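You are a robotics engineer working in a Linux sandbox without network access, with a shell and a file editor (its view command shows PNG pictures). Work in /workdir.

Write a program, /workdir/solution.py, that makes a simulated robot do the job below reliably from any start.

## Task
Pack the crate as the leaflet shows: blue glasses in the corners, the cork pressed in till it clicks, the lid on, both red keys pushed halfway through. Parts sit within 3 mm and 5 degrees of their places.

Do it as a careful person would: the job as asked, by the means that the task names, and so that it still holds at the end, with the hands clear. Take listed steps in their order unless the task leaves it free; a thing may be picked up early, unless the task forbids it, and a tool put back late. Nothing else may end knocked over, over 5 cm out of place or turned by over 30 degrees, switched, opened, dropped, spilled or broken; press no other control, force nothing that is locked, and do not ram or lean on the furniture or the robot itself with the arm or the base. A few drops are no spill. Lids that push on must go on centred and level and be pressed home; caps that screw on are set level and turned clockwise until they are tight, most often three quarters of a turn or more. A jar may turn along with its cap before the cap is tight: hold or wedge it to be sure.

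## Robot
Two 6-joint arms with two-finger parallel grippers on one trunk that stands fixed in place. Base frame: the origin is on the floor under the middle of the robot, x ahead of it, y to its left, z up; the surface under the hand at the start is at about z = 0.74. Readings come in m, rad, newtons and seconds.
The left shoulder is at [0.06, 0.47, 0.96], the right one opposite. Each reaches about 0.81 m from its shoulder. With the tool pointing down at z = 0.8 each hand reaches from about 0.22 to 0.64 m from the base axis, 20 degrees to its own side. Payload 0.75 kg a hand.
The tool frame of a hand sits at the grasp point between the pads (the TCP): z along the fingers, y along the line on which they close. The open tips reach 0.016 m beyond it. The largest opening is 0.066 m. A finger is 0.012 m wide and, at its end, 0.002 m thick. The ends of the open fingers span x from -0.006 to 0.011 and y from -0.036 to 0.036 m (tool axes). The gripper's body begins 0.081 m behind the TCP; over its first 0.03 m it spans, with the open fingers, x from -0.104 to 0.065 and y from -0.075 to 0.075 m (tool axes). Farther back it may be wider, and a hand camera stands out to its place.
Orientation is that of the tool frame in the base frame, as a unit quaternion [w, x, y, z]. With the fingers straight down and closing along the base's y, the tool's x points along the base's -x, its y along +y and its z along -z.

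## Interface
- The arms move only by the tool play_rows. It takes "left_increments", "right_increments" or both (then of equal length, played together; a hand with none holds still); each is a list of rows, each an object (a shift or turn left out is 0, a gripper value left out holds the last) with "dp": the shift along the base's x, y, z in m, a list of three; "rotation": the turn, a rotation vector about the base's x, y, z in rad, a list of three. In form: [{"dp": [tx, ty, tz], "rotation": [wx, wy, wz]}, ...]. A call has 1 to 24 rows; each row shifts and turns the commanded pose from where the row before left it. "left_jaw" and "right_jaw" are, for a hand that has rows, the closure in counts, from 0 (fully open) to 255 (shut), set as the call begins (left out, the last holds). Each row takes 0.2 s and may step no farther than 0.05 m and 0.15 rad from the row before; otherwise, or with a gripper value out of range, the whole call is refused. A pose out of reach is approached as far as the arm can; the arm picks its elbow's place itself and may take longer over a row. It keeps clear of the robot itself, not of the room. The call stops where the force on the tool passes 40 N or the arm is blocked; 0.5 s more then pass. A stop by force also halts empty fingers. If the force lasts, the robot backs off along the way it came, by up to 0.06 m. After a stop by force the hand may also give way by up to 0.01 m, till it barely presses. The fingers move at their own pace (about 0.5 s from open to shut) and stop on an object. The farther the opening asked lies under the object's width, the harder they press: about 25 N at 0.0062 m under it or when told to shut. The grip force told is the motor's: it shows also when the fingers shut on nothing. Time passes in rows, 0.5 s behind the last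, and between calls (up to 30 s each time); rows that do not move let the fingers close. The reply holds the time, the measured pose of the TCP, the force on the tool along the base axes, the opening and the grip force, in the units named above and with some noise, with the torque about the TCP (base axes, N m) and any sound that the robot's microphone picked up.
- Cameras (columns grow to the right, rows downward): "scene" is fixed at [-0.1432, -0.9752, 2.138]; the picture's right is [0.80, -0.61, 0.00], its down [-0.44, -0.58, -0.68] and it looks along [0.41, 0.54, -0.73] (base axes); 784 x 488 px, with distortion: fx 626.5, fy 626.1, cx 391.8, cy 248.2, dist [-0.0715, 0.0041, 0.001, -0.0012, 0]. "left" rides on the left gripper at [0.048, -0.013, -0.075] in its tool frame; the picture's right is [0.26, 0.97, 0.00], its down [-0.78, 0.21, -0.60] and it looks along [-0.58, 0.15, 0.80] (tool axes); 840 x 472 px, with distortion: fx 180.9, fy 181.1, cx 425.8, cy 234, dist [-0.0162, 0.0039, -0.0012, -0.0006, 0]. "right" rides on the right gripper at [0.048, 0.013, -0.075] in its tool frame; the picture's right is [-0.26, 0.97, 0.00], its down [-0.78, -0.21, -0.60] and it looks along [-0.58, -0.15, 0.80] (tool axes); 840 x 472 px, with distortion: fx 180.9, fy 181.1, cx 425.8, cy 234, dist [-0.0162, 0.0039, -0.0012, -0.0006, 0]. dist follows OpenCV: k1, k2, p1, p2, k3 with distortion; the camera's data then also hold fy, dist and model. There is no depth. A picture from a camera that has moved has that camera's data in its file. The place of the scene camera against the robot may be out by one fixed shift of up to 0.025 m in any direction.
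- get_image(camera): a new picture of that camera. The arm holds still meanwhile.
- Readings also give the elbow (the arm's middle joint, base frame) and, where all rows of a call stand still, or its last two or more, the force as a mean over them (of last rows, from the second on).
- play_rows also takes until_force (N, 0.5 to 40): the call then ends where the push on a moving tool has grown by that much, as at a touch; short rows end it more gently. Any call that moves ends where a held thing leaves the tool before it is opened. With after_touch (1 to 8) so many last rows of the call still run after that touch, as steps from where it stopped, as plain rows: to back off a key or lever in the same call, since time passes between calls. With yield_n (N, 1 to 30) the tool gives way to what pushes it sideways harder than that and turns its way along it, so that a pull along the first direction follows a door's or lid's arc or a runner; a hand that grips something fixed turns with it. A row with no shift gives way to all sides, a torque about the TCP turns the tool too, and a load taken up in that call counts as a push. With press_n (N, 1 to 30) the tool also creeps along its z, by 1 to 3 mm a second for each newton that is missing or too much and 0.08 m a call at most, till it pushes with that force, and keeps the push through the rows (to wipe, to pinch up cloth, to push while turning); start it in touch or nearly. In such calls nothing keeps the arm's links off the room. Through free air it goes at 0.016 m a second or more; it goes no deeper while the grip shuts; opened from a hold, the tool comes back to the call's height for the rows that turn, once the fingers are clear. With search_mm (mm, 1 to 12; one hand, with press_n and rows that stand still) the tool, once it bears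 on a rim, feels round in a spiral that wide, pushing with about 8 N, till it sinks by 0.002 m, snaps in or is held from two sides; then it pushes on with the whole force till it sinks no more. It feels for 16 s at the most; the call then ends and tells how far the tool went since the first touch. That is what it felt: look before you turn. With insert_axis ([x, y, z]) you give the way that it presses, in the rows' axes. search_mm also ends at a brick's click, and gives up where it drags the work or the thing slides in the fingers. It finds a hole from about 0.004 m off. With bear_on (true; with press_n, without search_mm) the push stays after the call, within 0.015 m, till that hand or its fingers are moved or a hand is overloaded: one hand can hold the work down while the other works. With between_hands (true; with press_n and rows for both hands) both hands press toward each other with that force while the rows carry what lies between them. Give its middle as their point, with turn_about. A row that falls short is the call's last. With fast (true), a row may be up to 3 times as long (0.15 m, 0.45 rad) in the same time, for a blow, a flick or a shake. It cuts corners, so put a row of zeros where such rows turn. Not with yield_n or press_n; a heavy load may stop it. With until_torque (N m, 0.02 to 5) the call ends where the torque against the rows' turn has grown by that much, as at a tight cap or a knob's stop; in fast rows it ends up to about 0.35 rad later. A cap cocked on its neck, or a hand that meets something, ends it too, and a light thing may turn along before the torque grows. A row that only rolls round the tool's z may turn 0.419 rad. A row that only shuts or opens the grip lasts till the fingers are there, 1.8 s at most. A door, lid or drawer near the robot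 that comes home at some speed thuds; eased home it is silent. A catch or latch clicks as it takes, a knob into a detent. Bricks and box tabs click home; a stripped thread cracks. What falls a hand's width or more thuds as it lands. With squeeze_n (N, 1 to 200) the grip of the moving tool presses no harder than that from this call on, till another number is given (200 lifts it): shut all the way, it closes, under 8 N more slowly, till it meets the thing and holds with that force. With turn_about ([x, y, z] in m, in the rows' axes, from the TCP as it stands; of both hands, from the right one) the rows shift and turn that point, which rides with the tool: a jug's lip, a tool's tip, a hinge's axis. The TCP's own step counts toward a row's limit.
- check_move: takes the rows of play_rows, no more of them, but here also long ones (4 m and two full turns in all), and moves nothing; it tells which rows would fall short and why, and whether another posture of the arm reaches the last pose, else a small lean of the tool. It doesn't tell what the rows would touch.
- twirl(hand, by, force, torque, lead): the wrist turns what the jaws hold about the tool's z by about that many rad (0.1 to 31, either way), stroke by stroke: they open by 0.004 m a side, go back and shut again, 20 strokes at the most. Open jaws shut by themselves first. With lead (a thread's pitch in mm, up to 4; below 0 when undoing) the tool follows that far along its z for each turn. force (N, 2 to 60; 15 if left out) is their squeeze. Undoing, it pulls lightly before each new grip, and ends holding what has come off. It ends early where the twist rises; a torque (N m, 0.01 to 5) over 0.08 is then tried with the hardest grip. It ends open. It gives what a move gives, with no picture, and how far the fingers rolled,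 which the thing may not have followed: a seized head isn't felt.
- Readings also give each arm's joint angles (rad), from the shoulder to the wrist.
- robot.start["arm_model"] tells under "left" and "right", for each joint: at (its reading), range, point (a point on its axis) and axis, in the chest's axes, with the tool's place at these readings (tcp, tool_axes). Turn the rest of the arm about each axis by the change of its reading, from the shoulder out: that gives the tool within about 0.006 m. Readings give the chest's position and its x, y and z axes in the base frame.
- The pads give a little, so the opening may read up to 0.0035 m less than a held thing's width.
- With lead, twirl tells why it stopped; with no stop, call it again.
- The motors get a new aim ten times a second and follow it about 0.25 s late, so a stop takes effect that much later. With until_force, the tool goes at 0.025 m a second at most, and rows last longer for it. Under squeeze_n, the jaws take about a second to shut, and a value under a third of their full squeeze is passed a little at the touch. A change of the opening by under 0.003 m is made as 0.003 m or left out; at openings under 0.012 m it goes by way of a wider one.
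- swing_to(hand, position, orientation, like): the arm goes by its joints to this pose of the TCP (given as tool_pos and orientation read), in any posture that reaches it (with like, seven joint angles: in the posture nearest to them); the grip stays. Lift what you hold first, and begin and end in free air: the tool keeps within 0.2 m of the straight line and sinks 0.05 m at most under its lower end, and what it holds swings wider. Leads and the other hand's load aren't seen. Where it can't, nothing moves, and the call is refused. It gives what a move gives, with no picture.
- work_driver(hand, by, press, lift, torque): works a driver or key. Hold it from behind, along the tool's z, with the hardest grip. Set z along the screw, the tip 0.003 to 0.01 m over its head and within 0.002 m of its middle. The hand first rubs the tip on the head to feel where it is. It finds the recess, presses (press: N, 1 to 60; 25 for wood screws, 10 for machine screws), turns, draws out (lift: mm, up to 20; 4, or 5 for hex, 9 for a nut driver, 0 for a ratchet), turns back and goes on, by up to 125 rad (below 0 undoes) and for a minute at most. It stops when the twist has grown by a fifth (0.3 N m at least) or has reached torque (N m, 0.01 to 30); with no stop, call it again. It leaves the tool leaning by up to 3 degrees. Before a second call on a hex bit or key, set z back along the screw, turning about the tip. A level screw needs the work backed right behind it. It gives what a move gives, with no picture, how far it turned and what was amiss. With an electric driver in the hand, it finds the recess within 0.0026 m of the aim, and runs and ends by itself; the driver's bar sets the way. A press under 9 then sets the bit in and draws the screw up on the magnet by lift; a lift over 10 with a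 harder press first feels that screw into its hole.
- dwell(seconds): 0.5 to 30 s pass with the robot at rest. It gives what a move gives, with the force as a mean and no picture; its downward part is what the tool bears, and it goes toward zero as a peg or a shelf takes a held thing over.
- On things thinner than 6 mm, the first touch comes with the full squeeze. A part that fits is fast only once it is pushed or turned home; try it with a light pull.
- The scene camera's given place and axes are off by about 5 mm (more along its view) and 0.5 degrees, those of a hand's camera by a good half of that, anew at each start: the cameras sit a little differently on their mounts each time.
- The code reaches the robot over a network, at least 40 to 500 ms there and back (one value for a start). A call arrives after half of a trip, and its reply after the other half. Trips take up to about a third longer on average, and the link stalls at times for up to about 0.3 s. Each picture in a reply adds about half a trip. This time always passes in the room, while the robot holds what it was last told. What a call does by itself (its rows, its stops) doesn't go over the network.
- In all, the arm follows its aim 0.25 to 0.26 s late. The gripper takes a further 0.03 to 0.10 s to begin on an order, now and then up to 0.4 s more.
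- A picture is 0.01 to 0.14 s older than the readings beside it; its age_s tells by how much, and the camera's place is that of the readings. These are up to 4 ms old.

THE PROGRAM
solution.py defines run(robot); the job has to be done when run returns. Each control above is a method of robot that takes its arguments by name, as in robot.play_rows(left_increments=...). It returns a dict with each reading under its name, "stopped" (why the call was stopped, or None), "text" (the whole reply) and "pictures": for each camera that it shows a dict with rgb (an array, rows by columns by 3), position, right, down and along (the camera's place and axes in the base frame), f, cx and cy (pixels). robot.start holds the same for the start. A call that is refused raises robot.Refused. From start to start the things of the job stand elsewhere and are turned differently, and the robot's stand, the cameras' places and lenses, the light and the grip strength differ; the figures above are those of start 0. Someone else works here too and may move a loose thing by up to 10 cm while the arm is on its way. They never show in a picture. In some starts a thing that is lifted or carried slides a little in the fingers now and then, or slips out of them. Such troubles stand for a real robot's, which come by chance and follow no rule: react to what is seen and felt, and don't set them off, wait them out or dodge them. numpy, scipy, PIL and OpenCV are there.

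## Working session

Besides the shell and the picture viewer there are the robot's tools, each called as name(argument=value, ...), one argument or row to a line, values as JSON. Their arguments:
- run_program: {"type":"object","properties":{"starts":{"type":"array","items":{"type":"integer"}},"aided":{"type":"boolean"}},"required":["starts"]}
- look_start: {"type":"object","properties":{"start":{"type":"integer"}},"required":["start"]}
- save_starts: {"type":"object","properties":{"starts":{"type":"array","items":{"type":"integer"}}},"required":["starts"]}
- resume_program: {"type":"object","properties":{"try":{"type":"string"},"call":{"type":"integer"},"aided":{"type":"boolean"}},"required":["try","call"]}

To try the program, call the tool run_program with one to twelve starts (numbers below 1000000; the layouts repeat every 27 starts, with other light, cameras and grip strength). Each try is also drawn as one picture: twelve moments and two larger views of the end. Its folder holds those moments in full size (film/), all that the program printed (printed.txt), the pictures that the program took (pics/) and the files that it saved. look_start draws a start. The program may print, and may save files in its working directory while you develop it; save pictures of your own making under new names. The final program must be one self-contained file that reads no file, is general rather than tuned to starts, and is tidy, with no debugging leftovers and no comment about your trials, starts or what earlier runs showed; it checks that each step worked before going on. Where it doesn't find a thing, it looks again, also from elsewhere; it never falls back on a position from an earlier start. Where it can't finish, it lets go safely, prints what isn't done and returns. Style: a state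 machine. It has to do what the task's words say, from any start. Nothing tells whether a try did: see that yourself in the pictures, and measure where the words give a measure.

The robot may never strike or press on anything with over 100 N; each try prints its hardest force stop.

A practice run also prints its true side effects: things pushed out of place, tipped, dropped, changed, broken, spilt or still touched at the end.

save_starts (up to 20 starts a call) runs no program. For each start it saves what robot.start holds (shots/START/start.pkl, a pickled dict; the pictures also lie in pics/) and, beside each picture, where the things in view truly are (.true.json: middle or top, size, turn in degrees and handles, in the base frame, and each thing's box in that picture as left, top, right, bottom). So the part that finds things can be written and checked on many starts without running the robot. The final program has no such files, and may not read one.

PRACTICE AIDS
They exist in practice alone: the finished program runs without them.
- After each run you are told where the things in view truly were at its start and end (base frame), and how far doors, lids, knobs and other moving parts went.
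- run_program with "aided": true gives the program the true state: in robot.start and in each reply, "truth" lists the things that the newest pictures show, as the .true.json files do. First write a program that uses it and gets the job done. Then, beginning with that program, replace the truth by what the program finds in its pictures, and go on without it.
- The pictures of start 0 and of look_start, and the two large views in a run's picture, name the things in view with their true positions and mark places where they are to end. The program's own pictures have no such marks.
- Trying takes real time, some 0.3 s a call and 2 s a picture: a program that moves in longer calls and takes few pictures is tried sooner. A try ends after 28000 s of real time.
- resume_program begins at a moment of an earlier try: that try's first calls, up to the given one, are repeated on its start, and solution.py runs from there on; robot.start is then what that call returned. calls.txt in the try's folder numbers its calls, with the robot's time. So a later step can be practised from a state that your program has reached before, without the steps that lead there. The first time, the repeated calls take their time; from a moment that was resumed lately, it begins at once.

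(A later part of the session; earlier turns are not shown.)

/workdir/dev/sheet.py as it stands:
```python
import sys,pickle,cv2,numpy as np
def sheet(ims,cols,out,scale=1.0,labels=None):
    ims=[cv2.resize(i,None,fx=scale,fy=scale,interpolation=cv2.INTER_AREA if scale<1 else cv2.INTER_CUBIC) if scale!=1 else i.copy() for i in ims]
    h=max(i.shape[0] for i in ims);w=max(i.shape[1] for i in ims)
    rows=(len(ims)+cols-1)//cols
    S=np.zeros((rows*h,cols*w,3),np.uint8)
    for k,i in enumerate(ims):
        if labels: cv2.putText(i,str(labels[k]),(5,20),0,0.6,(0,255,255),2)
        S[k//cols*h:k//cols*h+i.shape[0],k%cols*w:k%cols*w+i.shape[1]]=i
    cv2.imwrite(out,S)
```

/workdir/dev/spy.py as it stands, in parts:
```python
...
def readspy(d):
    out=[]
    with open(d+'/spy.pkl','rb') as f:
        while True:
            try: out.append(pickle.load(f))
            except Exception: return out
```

run_program(
  starts=[41,42,43,45,46,47,48,49,50,51,52,53],
  aided=true,
)

```text
start 41: the program did not end by itself; ended at 83 s after 38 calls; force stops 0; side effects: none; picture: runs/017_start41/film.png
truly, at the start (base frame, m): plywood crate middle [0.477, 0.065, 0.798], turned -90.0 degrees; crate lid middle [0.714, -0.23, 0.757], turned -95.0 degrees; card divider middle [0.527, 0.303, 0.769], turned -90.0 degrees; card divider middle [0.561, 0.303, 0.769], turned -90.0 degrees; card divider middle [0.595, 0.303, 0.769], turned -90.0 degrees; card divider middle [0.629, 0.303, 0.769], turned -90.0 degrees; green flask middle [0.415, 0.465, 0.769], turned 172.0 degrees; red lid key middle [0.654, 0.065, 0.748], turned -90.0 degrees; red lid key middle [0.439, 0.236, 0.756], turned -132.0 degrees; blue cordial glass middle [0.528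, -0.126, 0.779], turned 95.0 degrees; blue cordial glass middle [0.535, -0.192, 0.779], turned 95.0 degrees; blue cordial glass middle [0.541, -0.257, 0.779], turned 95.0 degrees; blue cordial glass middle [0.547, -0.323, 0.779], turned 95.0 degrees; orange cordial glass middle [0.463, -0.132, 0.779], turned 95.0 degrees; orange cordial glass middle [0.469, -0.198, 0.779], turned 95.0 degrees; orange cordial glass middle [0.475, -0.263, 0.779], turned 95.0 degrees
truly, at the end (base frame, m): plywood crate middle [0.477, 0.065, 0.798], turned -90.0 degrees; crate lid middle [0.714, -0.23, 0.757], turned -95.0 degrees; card divider middle [0.527, 0.303, 0.769], turned -90.0 degrees; card divider middle [0.561, 0.303, 0.769], turned -90.0 degrees; card divider middle [0.595, 0.303, 0.769], turned -90.0 degrees; card divider middle [0.629, 0.303, 0.769], turned -90.0 degrees; green flask middle [0.415, 0.465, 0.769], turned 172.0 degrees; red lid key middle [0.654, 0.065, 0.748], turned -90.0 degrees; red lid key middle [0.439, 0.236, 0.756], turned -132.0 degrees; blue cordial glass middle [0.528, -0.126, 0.779], turned 95.0 degrees; blue cordial glass middle [0.535, -0.192, 0.779], turned 95.0 degrees; blue cordial glass middle [0.541, -0.257, 0.779], turned 95.0 degrees; blue cordial glass middle [0.547, -0.323, 0.779], turned 95.0 degrees; orange cordial glass middle [0.463, -0.132, 0.779], turned 95.0 degrees; orange cordial glass middle [0.469, -0.198, 0.779], turned 95.0 degrees; orange cordial glass middle [0.475, -0.263, 0.779], turned 95.0 degrees

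start 42: the program ran to its end; ended at 1502 s after 738 calls; force stops 0; side effects: none; picture: runs/017_start42/film.png
truly, at the start (base frame, m): plywood crate middle [0.471, 0.059, 0.798], turned -84.0 degrees; crate lid middle [0.706, -0.258, 0.757], turned -82.0 degrees; card divider middle [0.528, 0.31, 0.769], turned -90.0 degrees; card divider middle [0.562, 0.31, 0.769], turned -90.0 degrees; card divider middle [0.596, 0.31, 0.769], turned -90.0 degrees; card divider middle [0.63, 0.31, 0.769], turned -90.0 degrees; green flask middle [0.333, 0.376, 0.769], turned 167.0 degrees; red lid key middle [0.318, 0.282, 0.748], turned 20.0 degrees; red lid key middle [0.627, 0.123, 0.748], turned 32.0 degrees; blue cordial glass middle [0.538, -0.149, 0.779], turned 90.0 degrees; blue cordial glass middle [0.539, -0.215, 0.779], turned 90.0 degrees; blue cordial glass middle [0.539, -0.281, 0.779], turned 90.0 degrees; blue cordial glass middle [0.539, -0.347, 0.779], turned 90.0 degrees; orange cordial glass middle [0.472, -0.149, 0.779], turned 90.0 degrees; orange cordial glass middle [0.473, -0.215, 0.779], turned 90.0 degrees; orange cordial glass middle [0.473, -0.281, 0.779], turned 90.0 degrees
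truly, at the end (base frame, m): plywood crate middle [0.31, -0.01, 0.798], turned -89.0 degrees; crate lid middle [0.31, -0.009, 0.839], turned -89.0 degrees; red lid key middle [0.311, -0.104, 0.838], turned 90.0 degrees; red lid key middle [0.309, 0.086, 0.838], turned 91.0 degrees; striped cloth middle [0.477, -0.515, 0.761], its own corners [[0.583, -0.501, 0.753], [0.55, -0.593, 0.741], [0.472, -0.566, 0.788], [0.414, -0.419, 0.741]], 25% lying open; teal t-shirt middle [0.503, 0.589, 0.772], its own corners (two of the hem, then the upper outer ends) [[0.424, 0.585, 0.741], [0.496, 0.593, 0.741], [0.552, 0.491, 0.741], [0.448, 0.666, 0.741]], the middle of its top edge [0.587, 0.566, 0.745], 20% lying open; divider stand middle [0.536, 0.31, 0.751], turned -90.0 degrees; glass tray middle [0.506, -0.248, 0.746], turned -90.0 degrees

start 43: the program ran to its end; ended at 2302 s after 940 calls; force stops 1, the hardest at 42 N; side effects: none; picture: runs/017_start43/film.png
truly, at the start (base frame, m): plywood crate middle [0.491, 0.115, 0.798], turned -90.0 degrees; crate lid middle [0.72, -0.183, 0.757], turned -92.0 degrees; card divider middle [0.534, 0.362, 0.769], turned -84.0 degrees; card divider middle [0.568, 0.366, 0.769], turned -84.0 degrees; card divider middle [0.602, 0.369, 0.769], turned -84.0 degrees; card divider middle [0.636, 0.372, 0.769], turned -84.0 degrees; green flask middle [0.419, 0.474, 0.773], turned -51.0 degrees; red lid key middle [0.327, 0.254, 0.748], turned -68.0 degrees; red lid key middle [0.635, 0.081, 0.748], turned -125.0 degrees; blue cordial glass middle [0.538, -0.081, 0.779], turned 90.0 degrees; blue cordial glass middle [0.538, -0.147, 0.779], turned 90.0 degrees; blue cordial glass middle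 [0.538, -0.213, 0.779], turned 90.0 degrees; blue cordial glass middle [0.538, -0.279, 0.779], turned 90.0 degrees; orange cordial glass middle [0.472, -0.081, 0.779], turned 90.0 degrees; orange cordial glass middle [0.472, -0.147, 0.779], turned 90.0 degrees; orange cordial glass middle [0.472, -0.213, 0.779], turned 90.0 degrees
truly, at the end (base frame, m): plywood crate middle [0.299, -0.003, 0.798], turned -89.0 degrees; crate lid middle [0.3, -0.003, 0.839], turned -89.0 degrees; red lid key middle [0.302, -0.096, 0.838], turned 91.0 degrees; red lid key middle [0.298, 0.091, 0.838], turned -89.0 degrees; striped cloth middle [0.477, -0.465, 0.761], its own corners [[0.583, -0.451, 0.753], [0.55, -0.543, 0.741], [0.472, -0.516, 0.788], [0.414, -0.369, 0.741]], 25% lying open; divider stand middle [0.542, 0.363, 0.751], turned -85.0 degrees; teal t-shirt middle [0.503, 0.639, 0.772], its own corners (two of the hem, then the upper outer ends) [[0.424, 0.635, 0.741], [0.496, 0.643, 0.741], [0.552, 0.541, 0.741], [0.448, 0.716, 0.741]], the middle of its top edge [0.587, 0.616, 0.745], 20% lying open; glass tray middle [0.505, -0.18, 0.746], turned -90.0 degrees

start 45: the program did not end by itself; ended at 107 s after 39 calls; force stops 0; side effects: none; picture: runs/017_start45/film.png
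truly, at the start (base frame, m): plywood crate middle [0.507, 0.058, 0.798], turned -81.0 degrees; crate lid middle [0.733, -0.258, 0.757], turned -89.0 degrees; card divider middle [0.528, 0.31, 0.769], turned -90.0 degrees; card divider middle [0.562, 0.31, 0.769], turned -90.0 degrees; card divider middle [0.596, 0.31, 0.769], turned -90.0 degrees; card divider middle [0.63, 0.31, 0.769], turned -90.0 degrees; green flask middle [0.305, 0.407, 0.769], turned -87.0 degrees; red lid key middle [0.378, 0.133, 0.748], turned 96.0 degrees; red lid key middle [0.412, 0.219, 0.752], turned 23.0 degrees; blue cordial glass middle [0.545, -0.114, 0.779], turned 88.0 degrees; blue cordial glass middle [0.543, -0.18, 0.779], turned 88.0 degrees; blue cordial glass middle [0.541, -0.246, 0.779], turned 88.0 degrees; blue cordial glass middle [0.538, -0.312, 0.779], turned 88.0 degrees; orange cordial glass middle [0.479, -0.112, 0.779], turned 88.0 degrees; orange cordial glass middle [0.477, -0.178, 0.779], turned 88.0 degrees; orange cordial glass middle [0.475, -0.244, 0.779], turned 88.0 degrees
truly, at the end (base frame, m): plywood crate middle [0.507, 0.058, 0.798], turned -81.0 degrees; crate lid middle [0.733, -0.258, 0.757], turned -89.0 degrees; card divider middle [0.528, 0.31, 0.769], turned -90.0 degrees; card divider middle [0.562, 0.31, 0.769], turned -90.0 degrees; card divider middle [0.596, 0.31, 0.769], turned -90.0 degrees; card divider middle [0.63, 0.31, 0.769], turned -90.0 degrees; green flask middle [0.305, 0.407, 0.769], turned -87.0 degrees; red lid key middle [0.378, 0.133, 0.748], turned 96.0 degrees; red lid key middle [0.412, 0.219, 0.752], turned 23.0 degrees; blue cordial glass middle [0.545, -0.114, 0.779], turned 88.0 degrees; blue cordial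 glass middle [0.543, -0.18, 0.779], turned 88.0 degrees; blue cordial glass middle [0.541, -0.246, 0.779], turned 88.0 degrees; blue cordial glass middle [0.538, -0.312, 0.779], turned 88.0 degrees; orange cordial glass middle [0.479, -0.112, 0.779], turned 88.0 degrees; orange cordial glass middle [0.477, -0.178, 0.779], turned 88.0 degrees; orange cordial glass middle [0.475, -0.244, 0.779], turned 88.0 degrees

start 46: the program ran to its end; ended at 715 s after 256 calls; force stops 0; side effects: none; picture: runs/017_start46/film.png
truly, at the start (base frame, m): plywood crate middle [0.498, 0.07, 0.798], turned -86.0 degrees; crate lid middle [0.712, -0.219, 0.757], turned -92.0 degrees; card divider middle [0.528, 0.306, 0.769], turned -88.0 degrees; card divider middle [0.562, 0.308, 0.769], turned -88.0 degrees; card divider middle [0.596, 0.309, 0.769], turned -88.0 degrees; card divider middle [0.63, 0.31, 0.769], turned -88.0 degrees; green flask middle [0.475, 0.33, 0.777], turned 121.0 degrees; red lid key middle [0.388, 0.229, 0.748], turned -103.0 degrees; red lid key middle [0.356, -0.07, 0.748], turned 115.0 degrees; blue cordial glass middle [0.54, -0.128, 0.779], turned 92.0 degrees; blue cordial glass middle [0.543, -0.194, 0.779], turned 92.0 degrees; blue cordial glass middle [0.545, -0.26, 0.779], turned 92.0 degrees; blue cordial glass middle [0.548, -0.326, 0.779], turned 92.0 degrees; orange cordial glass middle [0.474, -0.131, 0.779], turned 92.0 degrees; orange cordial glass middle [0.477, -0.197, 0.779], turned 92.0 degrees; orange cordial glass middle [0.48, -0.263, 0.779], turned 92.0 degrees
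truly, at the end (base frame, m): plywood crate middle [0.31, 0.002, 0.798], turned -89.0 degrees; crate lid middle [0.712, -0.219, 0.757], turned -92.0 degrees; card divider middle [0.338, 0.002, 0.769], turned -89.0 degrees; card divider middle [0.283, 0.001, 0.769], turned -89.0 degrees; card divider middle [0.459, 0.135, 0.741], turned -43.0 degrees; card divider middle [0.628, 0.31, 0.769], turned -88.0 degrees; green flask middle [0.474, 0.33, 0.777], turned 121.0 degrees; red lid key middle [0.388, 0.229, 0.748], turned -103.0 degrees; red lid key middle [0.329, -0.198, 0.748], turned 30.0 degrees; blue cordial glass middle [0.54, -0.128, 0.779], turned 92.0 degrees; blue cordial glass middle [0.543, -0.194, 0.779], turned 92.0 degrees; blue cordial glass middle [0.545, -0.26, 0.779], turned 92.0 degrees; blue cordial glass middle [0.548, -0.326, 0.779], turned 92.0 degrees; orange cordial glass middle [0.474, -0.131, 0.779], turned 92.0 degrees; orange cordial glass middle [0.477, -0.197, 0.779], turned 92.0 degrees; orange cordial glass middle [0.48, -0.263, 0.779], turned 92.0 degrees

start 47: the simulator could not run this start; take another

start 48: the program did not end by itself; ended at 126 s after 40 calls; force stops 0; side effects: none; picture: runs/017_start48/film.png
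truly, at the start (base frame, m): plywood crate middle [0.487, 0.057, 0.798], turned -94.0 degrees; crate lid middle [0.726, -0.225, 0.757], turned -98.0 degrees; card divider middle [0.528, 0.31, 0.769], turned -90.0 degrees; card divider middle [0.562, 0.31, 0.769], turned -90.0 degrees; card divider middle [0.596, 0.31, 0.769], turned -90.0 degrees; card divider middle [0.63, 0.31, 0.769], turned -90.0 degrees; green flask middle [0.372, 0.429, 0.769], turned -110.0 degrees; red lid key middle [0.351, 0.177, 0.748], turned 68.0 degrees; red lid key middle [0.404, 0.225, 0.748], turned -112.0 degrees; blue cordial glass middle [0.536, -0.15, 0.779], turned 92.0 degrees; blue cordial glass middle [0.539, -0.216, 0.779], turned 92.0 degrees; blue cordial glass middle [0.541, -0.282, 0.779], turned 92.0 degrees; blue cordial glass middle [0.544, -0.347, 0.779], turned 92.0 degrees; orange cordial glass middle [0.47, -0.152, 0.779], turned 92.0 degrees; orange cordial glass middle [0.473, -0.218, 0.779], turned 92.0 degrees; orange cordial glass middle [0.475, -0.284, 0.779], turned 92.0 degrees
truly, at the end (base frame, m): plywood crate middle [0.487, 0.057, 0.798], turned -94.0 degrees; crate lid middle [0.726, -0.225, 0.757], turned -98.0 degrees; card divider middle [0.528, 0.31, 0.769], turned -90.0 degrees; card divider middle [0.562, 0.31, 0.769], turned -90.0 degrees; card divider middle [0.596, 0.31, 0.769], turned -90.0 degrees; card divider middle [0.63, 0.31, 0.769], turned -90.0 degrees; green flask middle [0.372, 0.429, 0.769], turned -110.0 degrees; red lid key middle [0.351, 0.177, 0.748], turned 68.0 degrees; red lid key middle [0.404, 0.225, 0.748], turned -112.0 degrees; blue cordial glass middle [0.536, -0.15, 0.779], turned 92.0 degrees; blue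 cordial glass middle [0.539, -0.216, 0.779], turned 92.0 degrees; blue cordial glass middle [0.541, -0.282, 0.779], turned 92.0 degrees; blue cordial glass middle [0.544, -0.347, 0.779], turned 92.0 degrees; orange cordial glass middle [0.47, -0.152, 0.779], turned 92.0 degrees; orange cordial glass middle [0.473, -0.218, 0.779], turned 92.0 degrees; orange cordial glass middle [0.475, -0.284, 0.779], turned 92.0 degrees

start 49: the program ran to its end; ended at 1801 s after 743 calls; force stops 0; side effects: none; picture: runs/017_start49/film.png
truly, at the start (base frame, m): plywood crate middle [0.461, 0.035, 0.798], turned -88.0 degrees; crate lid middle [0.719, -0.227, 0.757], turned -102.0 degrees; card divider middle [0.511, 0.314, 0.769], turned -93.0 degrees; card divider middle [0.545, 0.313, 0.769], turned -93.0 degrees; card divider middle [0.579, 0.311, 0.769], turned -93.0 degrees; card divider middle [0.613, 0.31, 0.769], turned -93.0 degrees; green flask middle [0.433, 0.411, 0.777], turned 107.0 degrees; red lid key middle [0.639, 0.092, 0.748], turned 104.0 degrees; red lid key middle [0.392, 0.226, 0.752], turned 14.0 degrees; blue cordial glass middle [0.544, -0.153, 0.779], turned 82.0 degrees; blue cordial glass middle [0.535, -0.218, 0.779], turned 82.0 degrees; blue cordial glass middle [0.526, -0.284, 0.779], turned 82.0 degrees; blue cordial glass middle [0.517, -0.349, 0.779], turned 82.0 degrees; orange cordial glass middle [0.479, -0.144, 0.779], turned 82.0 degrees; orange cordial glass middle [0.47, -0.209, 0.779], turned 82.0 degrees; orange cordial glass middle [0.461, -0.275, 0.779], turned 82.0 degrees
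truly, at the end (base frame, m): plywood crate middle [0.308, 0.001, 0.798], turned -89.0 degrees; crate lid middle [0.309, 0.001, 0.839], turned -89.0 degrees; red lid key middle [0.307, 0.095, 0.838], turned -89.0 degrees; red lid key middle [0.31, -0.094, 0.838], turned -90.0 degrees; striped cloth middle [0.477, -0.515, 0.761], its own corners [[0.583, -0.501, 0.753], [0.55, -0.593, 0.741], [0.472, -0.566, 0.788], [0.414, -0.419, 0.741]], 25% lying open; teal t-shirt middle [0.503, 0.589, 0.772], its own corners (two of the hem, then the upper outer ends) [[0.424, 0.585, 0.741], [0.496, 0.593, 0.741], [0.552, 0.491, 0.741], [0.448, 0.666, 0.741]], the middle of its top edge [0.587, 0.566, 0.745], 20% lying open; divider stand middle [0.519, 0.314, 0.751], turned -93.0 degrees; glass tray middle [0.498, -0.247, 0.746], turned -98.0 degrees

start 50: the program did not end by itself; ended at 86 s after 39 calls; force stops 0; side effects: none; picture: runs/017_start50/film.png
truly, at the start (base frame, m): plywood crate middle [0.498, 0.095, 0.798], turned -91.0 degrees; crate lid middle [0.714, -0.15, 0.757], turned -81.0 degrees; card divider middle [0.528, 0.36, 0.769], turned -90.0 degrees; card divider middle [0.562, 0.36, 0.769], turned -90.0 degrees; card divider middle [0.596, 0.36, 0.769], turned -90.0 degrees; card divider middle [0.63, 0.36, 0.769], turned -90.0 degrees; green flask middle [0.302, 0.38, 0.769], turned -128.0 degrees; red lid key middle [0.569, 0.227, 0.748], turned -3.0 degrees; red lid key middle [0.381, 0.306, 0.748], turned -133.0 degrees; blue cordial glass middle [0.539, -0.067, 0.779], turned 89.0 degrees; blue cordial glass middle [0.539, -0.133, 0.779], turned 89.0 degrees; blue cordial glass middle [0.538, -0.199, 0.779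], turned 89.0 degrees; blue cordial glass middle [0.537, -0.265, 0.779], turned 89.0 degrees; orange cordial glass middle [0.473, -0.066, 0.779], turned 89.0 degrees; orange cordial glass middle [0.473, -0.132, 0.779], turned 89.0 degrees; orange cordial glass middle [0.472, -0.198, 0.779], turned 89.0 degrees
truly, at the end (base frame, m): plywood crate middle [0.498, 0.095, 0.798], turned -91.0 degrees; crate lid middle [0.714, -0.15, 0.757], turned -81.0 degrees; card divider middle [0.528, 0.36, 0.769], turned -90.0 degrees; card divider middle [0.562, 0.36, 0.769], turned -90.0 degrees; card divider middle [0.596, 0.36, 0.769], turned -90.0 degrees; card divider middle [0.63, 0.36, 0.769], turned -90.0 degrees; green flask middle [0.302, 0.38, 0.769], turned -128.0 degrees; red lid key middle [0.569, 0.227, 0.748], turned -3.0 degrees; red lid key middle [0.381, 0.306, 0.748], turned -133.0 degrees; blue cordial glass middle [0.539, -0.067, 0.779], turned 89.0 degrees; blue cordial glass middle [0.539, -0.133, 0.779], turned 89.0 degrees; blue cordial glass middle [0.538, -0.199, 0.779], turned 89.0 degrees; blue cordial glass middle [0.537, -0.265, 0.779], turned 89.0 degrees; orange cordial glass middle [0.473, -0.066, 0.779], turned 89.0 degrees; orange cordial glass middle [0.473, -0.132, 0.779], turned 89.0 degrees; orange cordial glass middle [0.472, -0.198, 0.779], turned 89.0 degrees

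start 51: the program ran to its end; ended at 1461 s after 622 calls; force stops 0; side effects: none; picture: runs/017_start51/film.png
truly, at the start (base frame, m): plywood crate middle [0.552, 0.015, 0.798], turned -86.0 degrees; crate lid middle [0.762, -0.294, 0.757], turned -90.0 degrees; card divider middle [0.578, 0.26, 0.769], turned -90.0 degrees; card divider middle [0.612, 0.26, 0.769], turned -90.0 degrees; card divider middle [0.646, 0.26, 0.769], turned -90.0 degrees; card divider middle [0.68, 0.26, 0.769], turned -90.0 degrees; green flask middle [0.509, 0.385, 0.774], turned -167.0 degrees; red lid key middle [0.431, -0.011, 0.748], turned -98.0 degrees; red lid key middle [0.316, 0.117, 0.748], turned -149.0 degrees; blue cordial glass middle [0.594, -0.183, 0.779], turned 90.0 degrees; blue cordial glass middle [0.595, -0.249, 0.779], turned 90.0 degrees; blue cordial glass middle [0.595, -0.315, 0.779], turned 90.0 degrees; blue cordial glass middle [0.595, -0.381, 0.779], turned 90.0 degrees; orange cordial glass middle [0.528, -0.183, 0.779], turned 90.0 degrees; orange cordial glass middle [0.529, -0.249, 0.779], turned 90.0 degrees; orange cordial glass middle [0.529, -0.315, 0.779], turned 90.0 degrees
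truly, at the end (base frame, m): plywood crate middle [0.313, 0.001, 0.798], turned -89.0 degrees; crate lid middle [0.762, -0.294, 0.757], turned -90.0 degrees; card divider middle [0.341, 0.002, 0.769], turned -89.0 degrees; card divider middle [0.286, 0.001, 0.769], turned -89.0 degrees; card divider middle [0.314, -0.026, 0.769], turned 1.0 degrees; card divider middle [0.313, 0.029, 0.769], turned 1.0 degrees; green flask middle [0.315, 0.001, 0.777], turned 17.0 degrees; red lid key middle [0.331, -0.195, 0.748], turned -150.0 degrees; red lid key middle [0.269, 0.203, 0.748], turned -150.0 degrees; blue cordial glass middle [0.586, -0.157, 0.769], turned 35.0 degrees; blue cordial glass middle [0.62, -0.196, 0.768], turned 34.0 degrees; blue cordial glass middle [0.368, 0.059, 0.783], turned -151.0 degrees; blue cordial glass middle [0.258, 0.055, 0.783], turned 105.0 degrees; orange cordial glass middle [0.528, -0.183, 0.779], turned 90.0 degrees; orange cordial glass middle [0.529, -0.249, 0.779], turned 90.0 degrees; orange cordial glass middle [0.529, -0.315, 0.779], turned 90.0 degrees

start 52: the program ran to its end; ended at 1478 s after 739 calls; force stops 0; side effects: none; picture: runs/017_start52/film.png
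truly, at the start (base frame, m): plywood crate middle [0.508, 0.093, 0.798], turned -98.0 degrees; crate lid middle [0.705, -0.205, 0.757], turned -88.0 degrees; card divider middle [0.528, 0.36, 0.769], turned -90.0 degrees; card divider middle [0.562, 0.36, 0.769], turned -90.0 degrees; card divider middle [0.596, 0.36, 0.769], turned -90.0 degrees; card divider middle [0.63, 0.36, 0.769], turned -90.0 degrees; green flask middle [0.309, 0.427, 0.769], turned -29.0 degrees; red lid key middle [0.388, 0.266, 0.748], turned 58.0 degrees; red lid key middle [0.46, 0.3, 0.756], turned 149.0 degrees; blue cordial glass middle [0.538, -0.081, 0.779], turned 90.0 degrees; blue cordial glass middle [0.538, -0.147, 0.779], turned 90.0 degrees; blue cordial glass middle [0.538, -0.213, 0.779], turned 90.0 degrees; blue cordial glass middle [0.538, -0.279, 0.779], turned 90.0 degrees; orange cordial glass middle [0.472, -0.081, 0.779], turned 90.0 degrees; orange cordial glass middle [0.472, -0.147, 0.779], turned 90.0 degrees; orange cordial glass middle [0.472, -0.213, 0.779], turned 90.0 degrees
truly, at the end (base frame, m): plywood crate middle [0.312, -0.003, 0.798], turned -89.0 degrees; crate lid middle [0.311, -0.002, 0.839], turned -89.0 degrees; red lid key middle [0.314, -0.096, 0.838], turned 91.0 degrees; red lid key middle [0.309, 0.092, 0.838], turned 92.0 degrees; blue cordial glass middle [0.368, -0.056, 0.783], turned 92.0 degrees; striped cloth middle [0.477, -0.465, 0.761], its own corners [[0.583, -0.451, 0.753], [0.55, -0.543, 0.741], [0.472, -0.516, 0.788], [0.414, -0.369, 0.741]], 25% lying open; divider stand middle [0.54, 0.36, 0.751], turned -90.0 degrees; teal t-shirt middle [0.503, 0.639, 0.772], its own corners (two of the hem, then the upper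 outer ends) [[0.424, 0.635, 0.741], [0.496, 0.643, 0.741], [0.552, 0.541, 0.741], [0.448, 0.716, 0.741]], the middle of its top edge [0.587, 0.616, 0.745], 20% lying open; glass tray middle [0.505, -0.18, 0.746], turned -90.0 degrees

start 53: the program did not end by itself; ended at 86 s after 38 calls; force stops 0; side effects: none; picture: runs/017_start53/film.png
truly, at the start (base frame, m): plywood crate middle [0.478, 0.113, 0.798], turned -78.0 degrees; crate lid middle [0.704, -0.196, 0.757], turned -99.0 degrees; card divider middle [0.528, 0.36, 0.769], turned -90.0 degrees; card divider middle [0.562, 0.36, 0.769], turned -90.0 degrees; card divider middle [0.596, 0.36, 0.769], turned -90.0 degrees; card divider middle [0.63, 0.36, 0.769], turned -90.0 degrees; green flask middle [0.416, 0.466, 0.773], turned 90.0 degrees; red lid key middle [0.388, 0.281, 0.748], turned -53.0 degrees; red lid key middle [0.336, 0.348, 0.748], turned -40.0 degrees; blue cordial glass middle [0.538, -0.081, 0.779], turned 90.0 degrees; blue cordial glass middle [0.538, -0.147, 0.779], turned 90.0 degrees; blue cordial glass middle [0.538, -0.213, 0.779], turned 90.0 degrees; blue cordial glass middle [0.538, -0.279, 0.779], turned 90.0 degrees; orange cordial glass middle [0.472, -0.081, 0.779], turned 90.0 degrees; orange cordial glass middle [0.472, -0.147, 0.779], turned 90.0 degrees; orange cordial glass middle [0.472, -0.213, 0.779], turned 90.0 degrees
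truly, at the end (base frame, m): plywood crate middle [0.478, 0.113, 0.798], turned -78.0 degrees; crate lid middle [0.704, -0.196, 0.757], turned -99.0 degrees; card divider middle [0.528, 0.36, 0.769], turned -90.0 degrees; card divider middle [0.562, 0.36, 0.769], turned -90.0 degrees; card divider middle [0.596, 0.36, 0.769], turned -90.0 degrees; card divider middle [0.63, 0.36, 0.769], turned -90.0 degrees; green flask middle [0.416, 0.466, 0.773], turned 90.0 degrees; red lid key middle [0.388, 0.281, 0.748], turned -53.0 degrees; red lid key middle [0.336, 0.348, 0.748], turned -40.0 degrees; blue cordial glass middle [0.538, -0.081, 0.779], turned 90.0 degrees; blue cordial glass middle [0.538, -0.147, 0.779], turned 90.0 degrees; blue cordial glass middle [0.538, -0.213, 0.779], turned 90.0 degrees; blue cordial glass middle [0.538, -0.279, 0.779], turned 90.0 degrees; orange cordial glass middle [0.472, -0.081, 0.779], turned 90.0 degrees; orange cordial glass middle [0.472, -0.147, 0.779], turned 90.0 degrees; orange cordial glass middle [0.472, -0.213, 0.779], turned 90.0 degrees
```

```bash
cd /workdir; for s in 42 43 46 49 51 52; do echo == $s; grep "trouble\|END\|not done" runs/017_start$s/log.txt | cut -c1-170 | head -14; done; cat dev/spy.py
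```

```text
== 42
  18   8   36 trouble: the crate has been moved
 738 185 1502 END cpu 175.844432067
== 43
 425 112 1075 trouble: the right arm was stopped: stopped in row 4 (right hand): the held thing left the tool; the commanded pose is now the measured one
 537 135 1354 trouble: the right arm was stopped: stopped in row 10 (right hand): the force on the tool passed its limit at 42 N (the readings are from after the stop); t
 592 145 1494 trouble: the right arm was stopped: stopped in row 7 (right hand): the held thing left the tool; the commanded pose is now the measured one
 726 172 1807 trouble: the right arm was stopped: stopped in row 11 (right hand): the held thing left the tool; the commanded pose is now the measured one
 940 229 2302 END cpu 200.058179568
== 46
 178  49  476 trouble: the left arm was stopped: stopped in row 17 (left hand): the held thing left the tool; the commanded pose is now the measured one
 190  53  516 trouble: the divider with its slots down does not show in the fingers
 207  59  565 trouble: the divider with its slots down does not show in the fingers
 224  65  613 trouble: the divider with its slots down does not show in the fingers
 237  69  653 trouble: the divider with its slots down does not show in the fingers
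 253  75  700 trouble: the divider with its slots down does not show in the fingers
 256  75  715 not done: the divider with its slots down is not in its place
 256  75  715 not done: the divider with its slots down is not in its place
 256  75  715 not done: the flask is not in its place
 256  75  715 not done: the cork is not in its place
 256  75  715 not done: the blue glass is not in its place
 256  75  715 not done: the blue glass is not in its place
 256  75  715 not done: the blue glass is not in its place
 256  75  715 not done: the blue glass is not in its place
== 49
 743 184 1801 END cpu 170.011156715
== 51
 303  77  757 trouble: the flask is not where it was
 399  99  953 trouble: the right arm was stopped: stopped in row 7 (right hand): the held thing left the tool; the commanded pose is now the measured one
 418 103  990 trouble: the right arm was stopped: stopped in row 7 (right hand): the held thing left the tool; the commanded pose is now the measured one
 516 126 1196 trouble: no blue glass is in sight
 539 134 1247 trouble: no blue glass is in sight
 559 142 1297 trouble: no blue glass is in sight
 579 150 1348 trouble: no blue glass is in sight
 599 158 1398 trouble: no blue glass is in sight
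 621 166 1452 trouble: no blue glass is in sight
 622 166 1461 not done: the blue glass is not in its place
 622 166 1461 not done: the blue glass is not in its place
 622 166 1461 not done: the orange glass is not in its place
 622 166 1461 not done: the orange glass is not in its place
 622 166 1461 not done: the orange glass is not in its place
== 52
  18   8   36 trouble: the crate has been moved
 739 189 1478 END cpu 174.843749849
import pickle,numpy as np
class Spy:
    """wraps robot, logs every call to spy.pkl (without pictures)"""
    def __init__(s,robot):
        s.r=robot; s.start=robot.start; s.Refused=robot.Refused; s.f=open('spy.pkl','wb'); s.last=robot.start; s.n=0; s.pics=0; s.truth=None
        s.put('start',{},robot.start)
    def put(s,name,k,r):
        pickle.dump((name,k,{a:b for a,b in r.items() if a!='pictures'}),s.f); s.f.flush()
    def note(s,tag,**k): s.put('note',{'tag':tag},k)
    def __getattr__(s,name):
        f=getattr(s.r,name)
        def call(**k):
            r=f(**k); s.n+=1; s.pics+=name=='get_image'; s.put(name,k,r)
            if name!='get_image': s.last=r
            elif r.get('truth'): s.truth=r['truth']
            return r
        return call
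def readspy(d):
    out=[]
    with open(d+'/spy.pkl','rb') as f:
        while True:
            try: out.append(pickle.load(f))
            except Exception: return out
```

View /workdir/runs/017_start51/film.png

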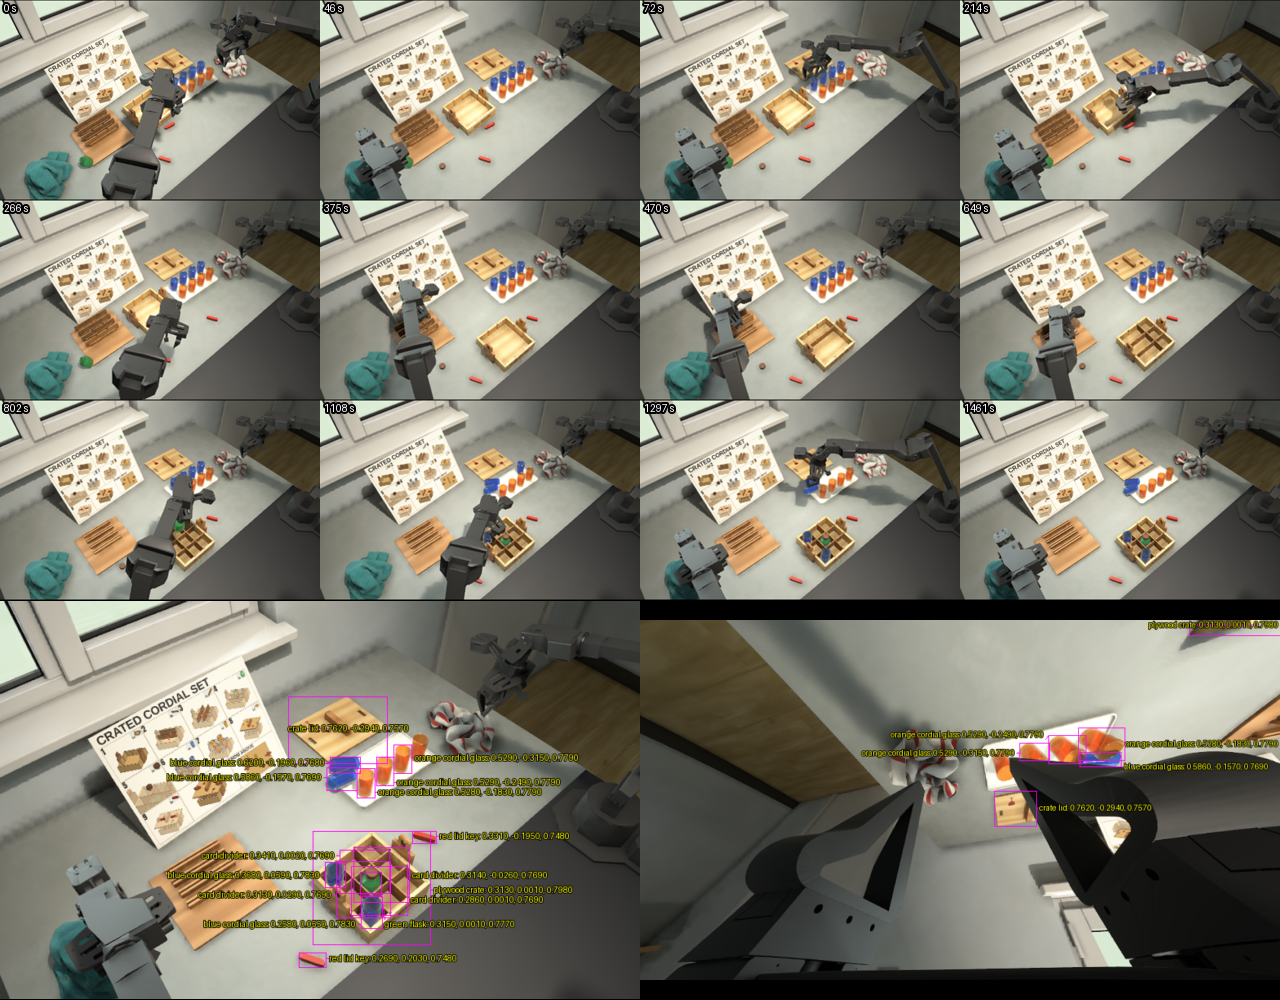

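```bash
cd /workdir/dev; cat > q6.py <<'E'
from lib import *
import sys
np.set_printoptions(precision=1,suppress=True,linewidth=200)
for run in sys.argv[1:]:
    L=readspy('/workdir/runs/'+run)
    for i,(n,k,r) in enumerate(L):
        if r.get('stopped'):
            h='left' if 'left_increments' in k else 'right'
            print(run,i,r['stopped'][:150], r.get('heard'))
            for j in range(i-3,i+3):
                n2,k2,r2=L[j]
                if n2!='get_image': print('    ',j,n2,len(k2.get(h+'_increments',[])),k2.get(h+'_jaw'),'t %.1f'%r2['time'],np.array(r2[h+'_tool_pos'])*1e3,'w %.1f'%(r2[h+'_grip_width']*1e3),'F',r2[h+'_finger_force'],r2[h+'_force'],r2.get('heard'), 'dz',np.cumsum([x['dp'][2]*1e3 for x in k2.get(h+'_increments',[])]) if j==i else '')
                else: print('    ',j,n2)
E
python q6.py 016_start9 017_start43 017_start46 017_start51; grep -B8 trouble ../runs/017_start43/log.txt | grep "take\|trouble\|shut" | cut -c1-150;  grep -B5 "left the tool" ../runs/017_start51/log.txt | grep "take\|trouble\|shut" | cut -c1-150
```

```text
016_start9 433 stopped in row 7 (right hand): the held thing left the tool; the commanded pose is now the measured one None
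     430 play_rows 3 None t 850.8 [ 542.  -316.2  817.1] w 55.4 F 0.0 [0.6, 0.3, 1.1] None dz 
     431 play_rows 3 None t 852.3 [ 541.3 -316.5  813.4] w 55.4 F 0.0 [-0.7, 0.7, 0.3] None dz 
     432 play_rows 4 255 t 854.2 [ 541.4 -316.6  813.1] w 40.3 F 22.9 [-1.4, -0.4, 2.0] None dz 
     433 play_rows 7 None t 856.8 [ 542.2 -317.3  839.9] w 0.0 F 17.1 [0.2, 0.3, -2.2] None dz [23.7 23.7 31.  37.9 43.7 49.7 49.7]
     434 play_rows 4 70 t 858.7 [ 542.5 -317.7  840.4] w 47.5 F 0.0 [1.8, -1.0, 1.1] None dz 
     435 play_rows 6 None t 860.8 [ 540.9 -317.4  882.4] w 47.5 F 0.1 [-0.1, -0.1, -1.1] None dz 
017_start43 425 stopped in row 4 (right hand): the held thing left the tool; the commanded pose is now the measured one None
     422 play_rows 3 None t 1068.6 [475.4 -80.8 817.1] w 56.2 F 0.1 [-1.2, -2.2, -0.5] None dz 
     423 play_rows 4 255 t 1070.8 [475.4 -80.9 817. ] w 40.6 F 32.8 [-3.1, -2.8, 1.2] None dz 
     424 play_rows 7 None t 1073.3 [474.8 -80.2 841.7] w 40.6 F 32.9 [-0.3, 0.2, -3.2] None dz 
     425 play_rows 7 None t 1075.4 [474.7 -81.3 906.2] w 0.0 F 24.5 [-0.1, -0.6, -2.1] None dz [ 17.1  34.5  52.   69.7  87.4 105.1 105.1]
     426 play_rows 4 70 t 1077.7 [474.8 -81.  907.1] w 47.6 F 0.0 [-0.7, 0.5, -0.5] None dz 
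     427 play_rows 0 None t 1080.0 [474.8 -81.  907.1] w 47.6 F 0.0 [-0.6, 0.2, 0.3] None dz 
017_start43 537 stopped in row 10 (right hand): the force on the tool passed its limit at 42 N (the readings are from after the stop); the commanded pose is now the m None
     534 play_rows 8 None t 1347.2 [307.5 -58.6 949.5] w 38.2 F 32.3 [-1.3, -2.7, -2.4] None dz 
     535 get_image
     536 play_rows 5 None t 1350.7 [306.9 -57.3 901. ] w 38.2 F 33.1 [-0.1, 1.0, 1.2] None dz 
     537 play_rows 10 None t 1353.8 [321.6 -50.1 881.9] w 38.2 F 31.2 [0.7, -0.6, 2.3] None dz [ -7.4 -15.  -22.6 -30.3 -38.1 -45.9 -53.8 -61.6 -69.5 -69.5]
     538 play_rows 7 None t 1356.3 [320.4 -53.1 946. ] w 38.2 F 31.9 [0.2, -0.1, -3.0] None dz 
     539 play_rows 0 None t 1358.6 [320.4 -52.5 947.3] w 38.2 F 31.0 [-0.9, 0.3, -2.7] None dz 
017_start43 592 stopped in row 7 (right hand): the held thing left the tool; the commanded pose is now the measured one None
     589 play_rows 3 None t 1487.2 [ 338.5 -208.2  812.4] w 55.8 F 0.1 [-0.8, -0.2, 1.9] None dz 
     590 play_rows 3 None t 1489.0 [ 337.5 -208.9  810. ] w 55.8 F 0.0 [0.0, -0.2, 1.5] None dz 
     591 play_rows 4 255 t 1491.2 [ 337.5 -209.2  809.8] w 40.2 F 32.8 [0.3, 1.3, 7.5] None dz 
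     592 play_rows 7 None t 1493.8 [ 338.6 -210.1  833.7] w 30.0 F 0.1 [0.3, 0.7, -2.4] None dz [13.5 13.5 20.5 27.8 33.9 40.1 40.1]
     593 play_rows 4 70 t 1496.6 [ 338.9 -210.1  834.2] w 48.0 F 0.1 [1.3, 0.1, 0.0] None dz 
     594 play_rows 6 None t 1499.1 [ 338.6 -211.   883.5] w 48.0 F 0.1 [-0.1, -1.4, -2.0] None dz 
017_start43 726 stopped in row 11 (right hand): the held thing left the tool; the commanded pose is now the measured one None
     723 play_rows 3 None t 1799.3 [241.9 -62.9 819.4] w 56.2 F 0.0 [0.5, 0.2, 0.4] None dz 
     724 play_rows 3 None t 1801.3 [242.4 -62.8 817.9] w 56.2 F 0.1 [1.2, 0.9, 1.0] None dz 
     725 play_rows 4 255 t 1803.5 [243.  -62.9 817.6] w 39.4 F 33.0 [1.1, 1.2, 5.8] None dz 
     726 play_rows 11 None t 1807.2 [245.  -63.9 862.4] w 0.0 F 24.2 [-0.3, 1.0, -1.0] None dz [17.5 17.5 24.4 31.5 37.  42.5 48.  53.5 59.  64.4 64.4]
     727 play_rows 4 70 t 1809.4 [244.9 -63.9 862.6] w 48.0 F 0.1 [-1.1, -0.4, -1.3] None dz 
     728 play_rows 5 None t 1811.7 [244.8 -64.8 883.7] w 48.0 F 0.1 [0.0, -0.2, -2.6] None dz 
017_start46 178 stopped in row 17 (left hand): the held thing left the tool; the commanded pose is now the measured one thud
     175 play_rows 7 None t 467.9 [597.3 310.7 819.9] w 1.8 F 26.1 [4.1, -0.6, -1.5] None dz 
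     176 play_rows 7 None t 470.2 [599.8 312.3 923.8] w 1.8 F 26.1 [0.8, 0.7, -1.8] None dz 
     177 swing_to 0 None t 471.2 [599.9 313.  923.8] w 1.8 F 26.2 [0.2, -0.5, -1.0] None dz 
     178 play_rows 24 None t 475.9 [468.2 110.1 955.5] w 0.0 F 20.2 [-1.6, 2.1, -0.7] thud dz [12.7 12.7 15.5 17.2 19.1 21.3 23.8 26.5 29.5 32.6 35.7 38.6 41.2 43.2 43.  40.  39.6 38.3 36.2 33.6 30.7 27.6 24.5 18.2]
     179 play_rows 0 None t 478.0 [468.3 110.  955.7] w 0.0 F 20.0 [-1.8, 1.0, -0.6] None dz 
     180 play_rows 17 None t 482.8 [377.2 454.5 977.1] w 0.0 F 20.2 [3.5, -0.9, 0.1] None dz 
017_start51 399 stopped in row 7 (right hand): the held thing left the tool; the commanded pose is now the measured one thud
     396 play_rows 3 None t 945.3 [ 595.8 -188.4  814.8] w 55.8 F 0.0 [0.3, 0.0, 0.6] None dz 
     397 play_rows 4 255 t 947.9 [ 595.8 -188.3  814.3] w 40.3 F 33.5 [-0.5, 0.1, 4.5] None dz 
     398 play_rows 7 None t 950.3 [ 595.5 -188.8  836.9] w 40.3 F 32.8 [-1.0, -0.2, -2.5] None dz 
     399 play_rows 7 None t 952.6 [ 594.3 -186.6  946.2] w 30.4 F 0.0 [1.6, 1.2, -1.1] thud dz [ 16.5  34.   51.9  70.   88.2 106.4 106.4]
     400 play_rows 4 70 t 954.8 [ 594.  -187.2  946.4] w 48.1 F 0.1 [-0.3, 0.5, 0.3] None dz 
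     401 play_rows 0 None t 956.7 [ 594.  -187.1  946.5] w 48.1 F 0.1 [0.0, 0.7, -0.3] None dz 
017_start51 418 stopped in row 7 (right hand): the held thing left the tool; the commanded pose is now the measured one None
     415 play_rows 3 None t 984.0 [ 593.5 -255.3  812.9] w 56.0 F 0.2 [-0.7, -0.4, 1.0] None dz 
     416 play_rows 4 255 t 985.9 [ 593.8 -255.4  812.8] w 40.1 F 32.6 [-0.4, -0.3, 6.8] None dz 
     417 play_rows 7 None t 988.2 [ 593.5 -253.8  836.9] w 40.1 F 32.8 [1.7, 0.7, -2.5] None dz 
     418 play_rows 7 None t 990.4 [ 593.6 -252.8  944.5] w 0.0 F 24.0 [0.4, 0.1, -1.7] None dz [ 17.2  34.9  52.9  70.9  88.8 106.7 106.7]
     419 play_rows 4 70 t 992.4 [ 593.6 -252.4  944.7] w 47.9 F 0.2 [-1.0, -0.1, 0.3] None dz 
     420 play_rows 0 None t 994.1 [ 593.7 -252.4  944.9] w 47.9 F 0.1 [-1.6, -1.4, 1.0] None dz 
 414 110 1050 take orange glass right 2.0 [478.0 -82.4 777.0] lean 20 stretch 0.526 to [305.9 52.3 747.5]
 423 112 1071   shut [0.1 0.8 1.2 -0.0 -0.0 0.2] opening 40.6
 425 112 1075 trouble: the right arm was stopped: stopped in row 4 (right hand): the held thing left the tool; the commanded pose is now the measured 
 511 131 1281 take orange glass left 8.5 [311.4 -59.6 782.7] lean 20 stretch 0.571 to [309.6 -57.4 747.5]
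 518 132 1302 take orange glass right 3.0 [478.6 -280.7 777.2] lean 19 stretch 0.441 to [309.6 -57.4 747.5]
 530 134 1333   shut [-0.4 -0.2 0.1 0.1 -0.1 0.1] opening 38.6
 537 135 1354 trouble: the right arm was stopped: stopped in row 10 (right hand): the force on the tool passed its limit at 42 N (the readings are fro
 581 143 1469 take orange glass right 4.9 [338.2 -212.6 773.8] lean 1 stretch 0.388 to [306.9 -57.5 747.5]
 591 145 1491   shut [-0.7 -0.2 0.8 -0.1 -0.4 0.2] opening 40.2
 592 145 1494 trouble: the right arm was stopped: stopped in row 7 (right hand): the held thing left the tool; the commanded pose is now the measured 
 712 170 1770 take blue glass right 0.6 [250.6 -59.2 781.7] lean 11 stretch 0.445 to [253.5 -57.4 747.5]
 725 172 1804   shut [-0.1 0.1 0.7 0.3 0.0 -0.1] opening 39.4
 726 172 1807 trouble: the right arm was stopped: stopped in row 11 (right hand): the held thing left the tool; the commanded pose is now the measured
 385  97  919 take blue glass right 0.4 [593.1 -188.5 778.8] lean 20 stretch 0.547 to [369.1 52.6 747.5]
 397  99  948   shut [0.7 0.6 0.3 0.0 0.0 0.2] opening 40.3
 399  99  953 trouble: the right arm was stopped: stopped in row 7 (right hand): the held thing left the tool; the commanded pose is now the measured 
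 407 101  966 take blue glass right 0.4 [592.5 -254.2 779.5] lean 21 stretch 0.54 to [367.9 54.6 748.3]
 416 103  986   shut [0.4 0.8 0.1 -0.3 0.1 0.1] opening 40.1
 418 103  990 trouble: the right arm was stopped: stopped in row 7 (right hand): the held thing left the tool; the commanded pose is now the measured 
```

```bash
cd /workdir; for r in 017_start43 017_start51 017_start46 016_start9; do echo == $r; awk '/ take /{t=$5" "$6; f=1} /shut/{o=$NF} /left the tool/{print "   DROP",t} /compare/{ if(f){ s=$0; sub(/.*\/[0-9]+ \[/,"[",s); sub(/\] .*/,"]",s); print $1,t,o,$5,s; f=0 } }' runs/$r/log.txt; done
```

```text
== 017_start43
103 divider with 2.0 75/83 [-0.3 -0.2 3.1 -0.0 -0.3 0.1]
139 divider with 2.0 82/87 [0.5 -0.7 -0.5 -0.4 -0.4 0.1]
175 divider with 2.0 77/73 [-0.4 -0.1 -0.1 0.1 0.1 -0.0]
214 divider with 2.0 80/71 [-0.0 0.1 1.0 0.2 0.4 -0.2]
253 flask left 23.4 70/128 [1.4 -0.3 -1.0 -0.4 -0.4 0.2]
293 cork left 23.8 77/41 [1.1 -0.3 -2.5 0.6 1.6 0.0]
324 blue glass 39.8 66/177 [-0.8 -0.1 -0.8 0.7 -0.4 -0.2]
347 blue glass 39.8 66/176 [-1.0 -0.2 -0.5 0.9 0.5 -0.1]
370 blue glass 40.2 66/176 [0.2 -0.0 -0.1 0.5 -0.3 0.2]
403 blue glass 40.6 65/171 [-0.2 0.0 0.4 -0.8 -0.6 0.4]
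   DROP orange glass
453 orange glass 40.6 67/169 [5.2 0.6 11.8 -2.6 -0.8 0.7]
478 orange glass 40.2 62/180 [0.4 0.0 1.0 0.0 -0.7 -0.1]
502 orange glass 40.6 63/178 [-2.0 -0.2 0.5 0.6 -0.6 -0.3]
535 orange glass 38.6 63/172 [-2.7 -0.2 -0.7 -0.1 -3.0 -0.1]
572 orange glass 39.8 62/179 [1.5 -0.0 -1.4 0.5 -0.3 -0.1]
   DROP orange glass
631 orange glass 40.6 63/183 [1.6 -0.2 -0.9 1.0 0.2 -0.4]
665 orange glass 38.2 64/166 [-1.3 -0.1 -0.8 0.2 -1.0 0.1]
699 orange glass 39.8 63/194 [-0.5 -0.2 0.0 0.5 0.2 -0.0]
   DROP blue glass
758 blue glass 39.4 65/172 [-1.3 -0.1 -0.2 0.1 0.6 -0.3]
795 lid right 19.5 69/257 [0.9 1.0 -1.1 0.5 0.0 0.1]
854 key left 10.9 81/45 [0.1 -0.3 -0.3 -0.3 5.3 0.3]
911 key left 10.9 71/80 [0.3 -0.1 0.2 0.1 -0.4 1.0]
== 017_start51
130 divider with 1.8 82/87 [-0.7 -0.2 -0.6 -0.1 -0.2 -0.1]
167 divider with 1.8 84/89 [-0.1 -0.2 3.2 -0.1 -0.2 -0.0]
205 divider with 1.8 77/76 [-0.5 -0.1 0.3 -0.3 1.4 -0.3]
276 divider with 1.8 76/75 [-0.7 0.1 0.9 0.1 0.5 -0.3]
329 flask left 22.9 75/108 [0.0 0.2 -0.7 0.0 -0.9 0.3]
370 cork left 23.6 75/30 [-0.6 -0.4 -0.2 0.3 2.3 0.0]
   DROP blue glass
   DROP blue glass
455 blue glass 40.1 66/181 [0.3 0.1 -0.6 -0.5 -0.5 0.0]
480 blue glass 40.0 67/177 [-0.4 -0.2 -0.9 0.5 1.0 0.0]
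504 blue glass 40.3 65/178 [-0.1 0.0 0.2 -0.2 -0.6 -0.0]
== 017_start46
109 divider with 1.8 83/90 [0.8 -0.6 2.0 -0.2 -1.5 0.1]
147 divider with 1.8 85/88 [0.3 -0.1 -0.2 0.0 -0.3 -0.1]
   DROP divider with
190 divider with 1.8 19/89 [-2.6 -0.5 -1.5 1.9 7.8 -0.3]
== 016_start9
98 divider with 2.2 84/90 [-0.1 -0.1 -0.7 -0.1 0.2 -0.1]
135 divider with 2.2 85/89 [0.3 -0.2 5.4 -0.2 0.2 -0.2]
172 divider with 2.2 82/80 [-0.4 -0.2 -0.3 -0.1 0.6 -0.1]
214 divider with 2.2 81/80 [-0.5 -0.1 0.2 -0.0 0.2 -0.1]
256 flask left 24.1 64/112 [-3.7 0.9 5.2 0.9 4.5 -0.2]
307 cork left 23.8 80/32 [1.1 -0.0 -0.6 0.8 1.6 -0.0]
338 blue glass 39.6 66/181 [-0.1 -0.0 -0.8 0.4 -0.2 -0.2]
362 blue glass 39.6 67/179 [-0.4 -0.0 -0.6 0.4 0.3 0.3]
386 blue glass 40.7 62/173 [-1.1 -0.1 0.5 0.2 -2.7 -0.1]
412 blue glass 40.3 67/177 [0.1 0.1 -1.1 -1.2 2.4 -0.0]
   DROP blue glass
```

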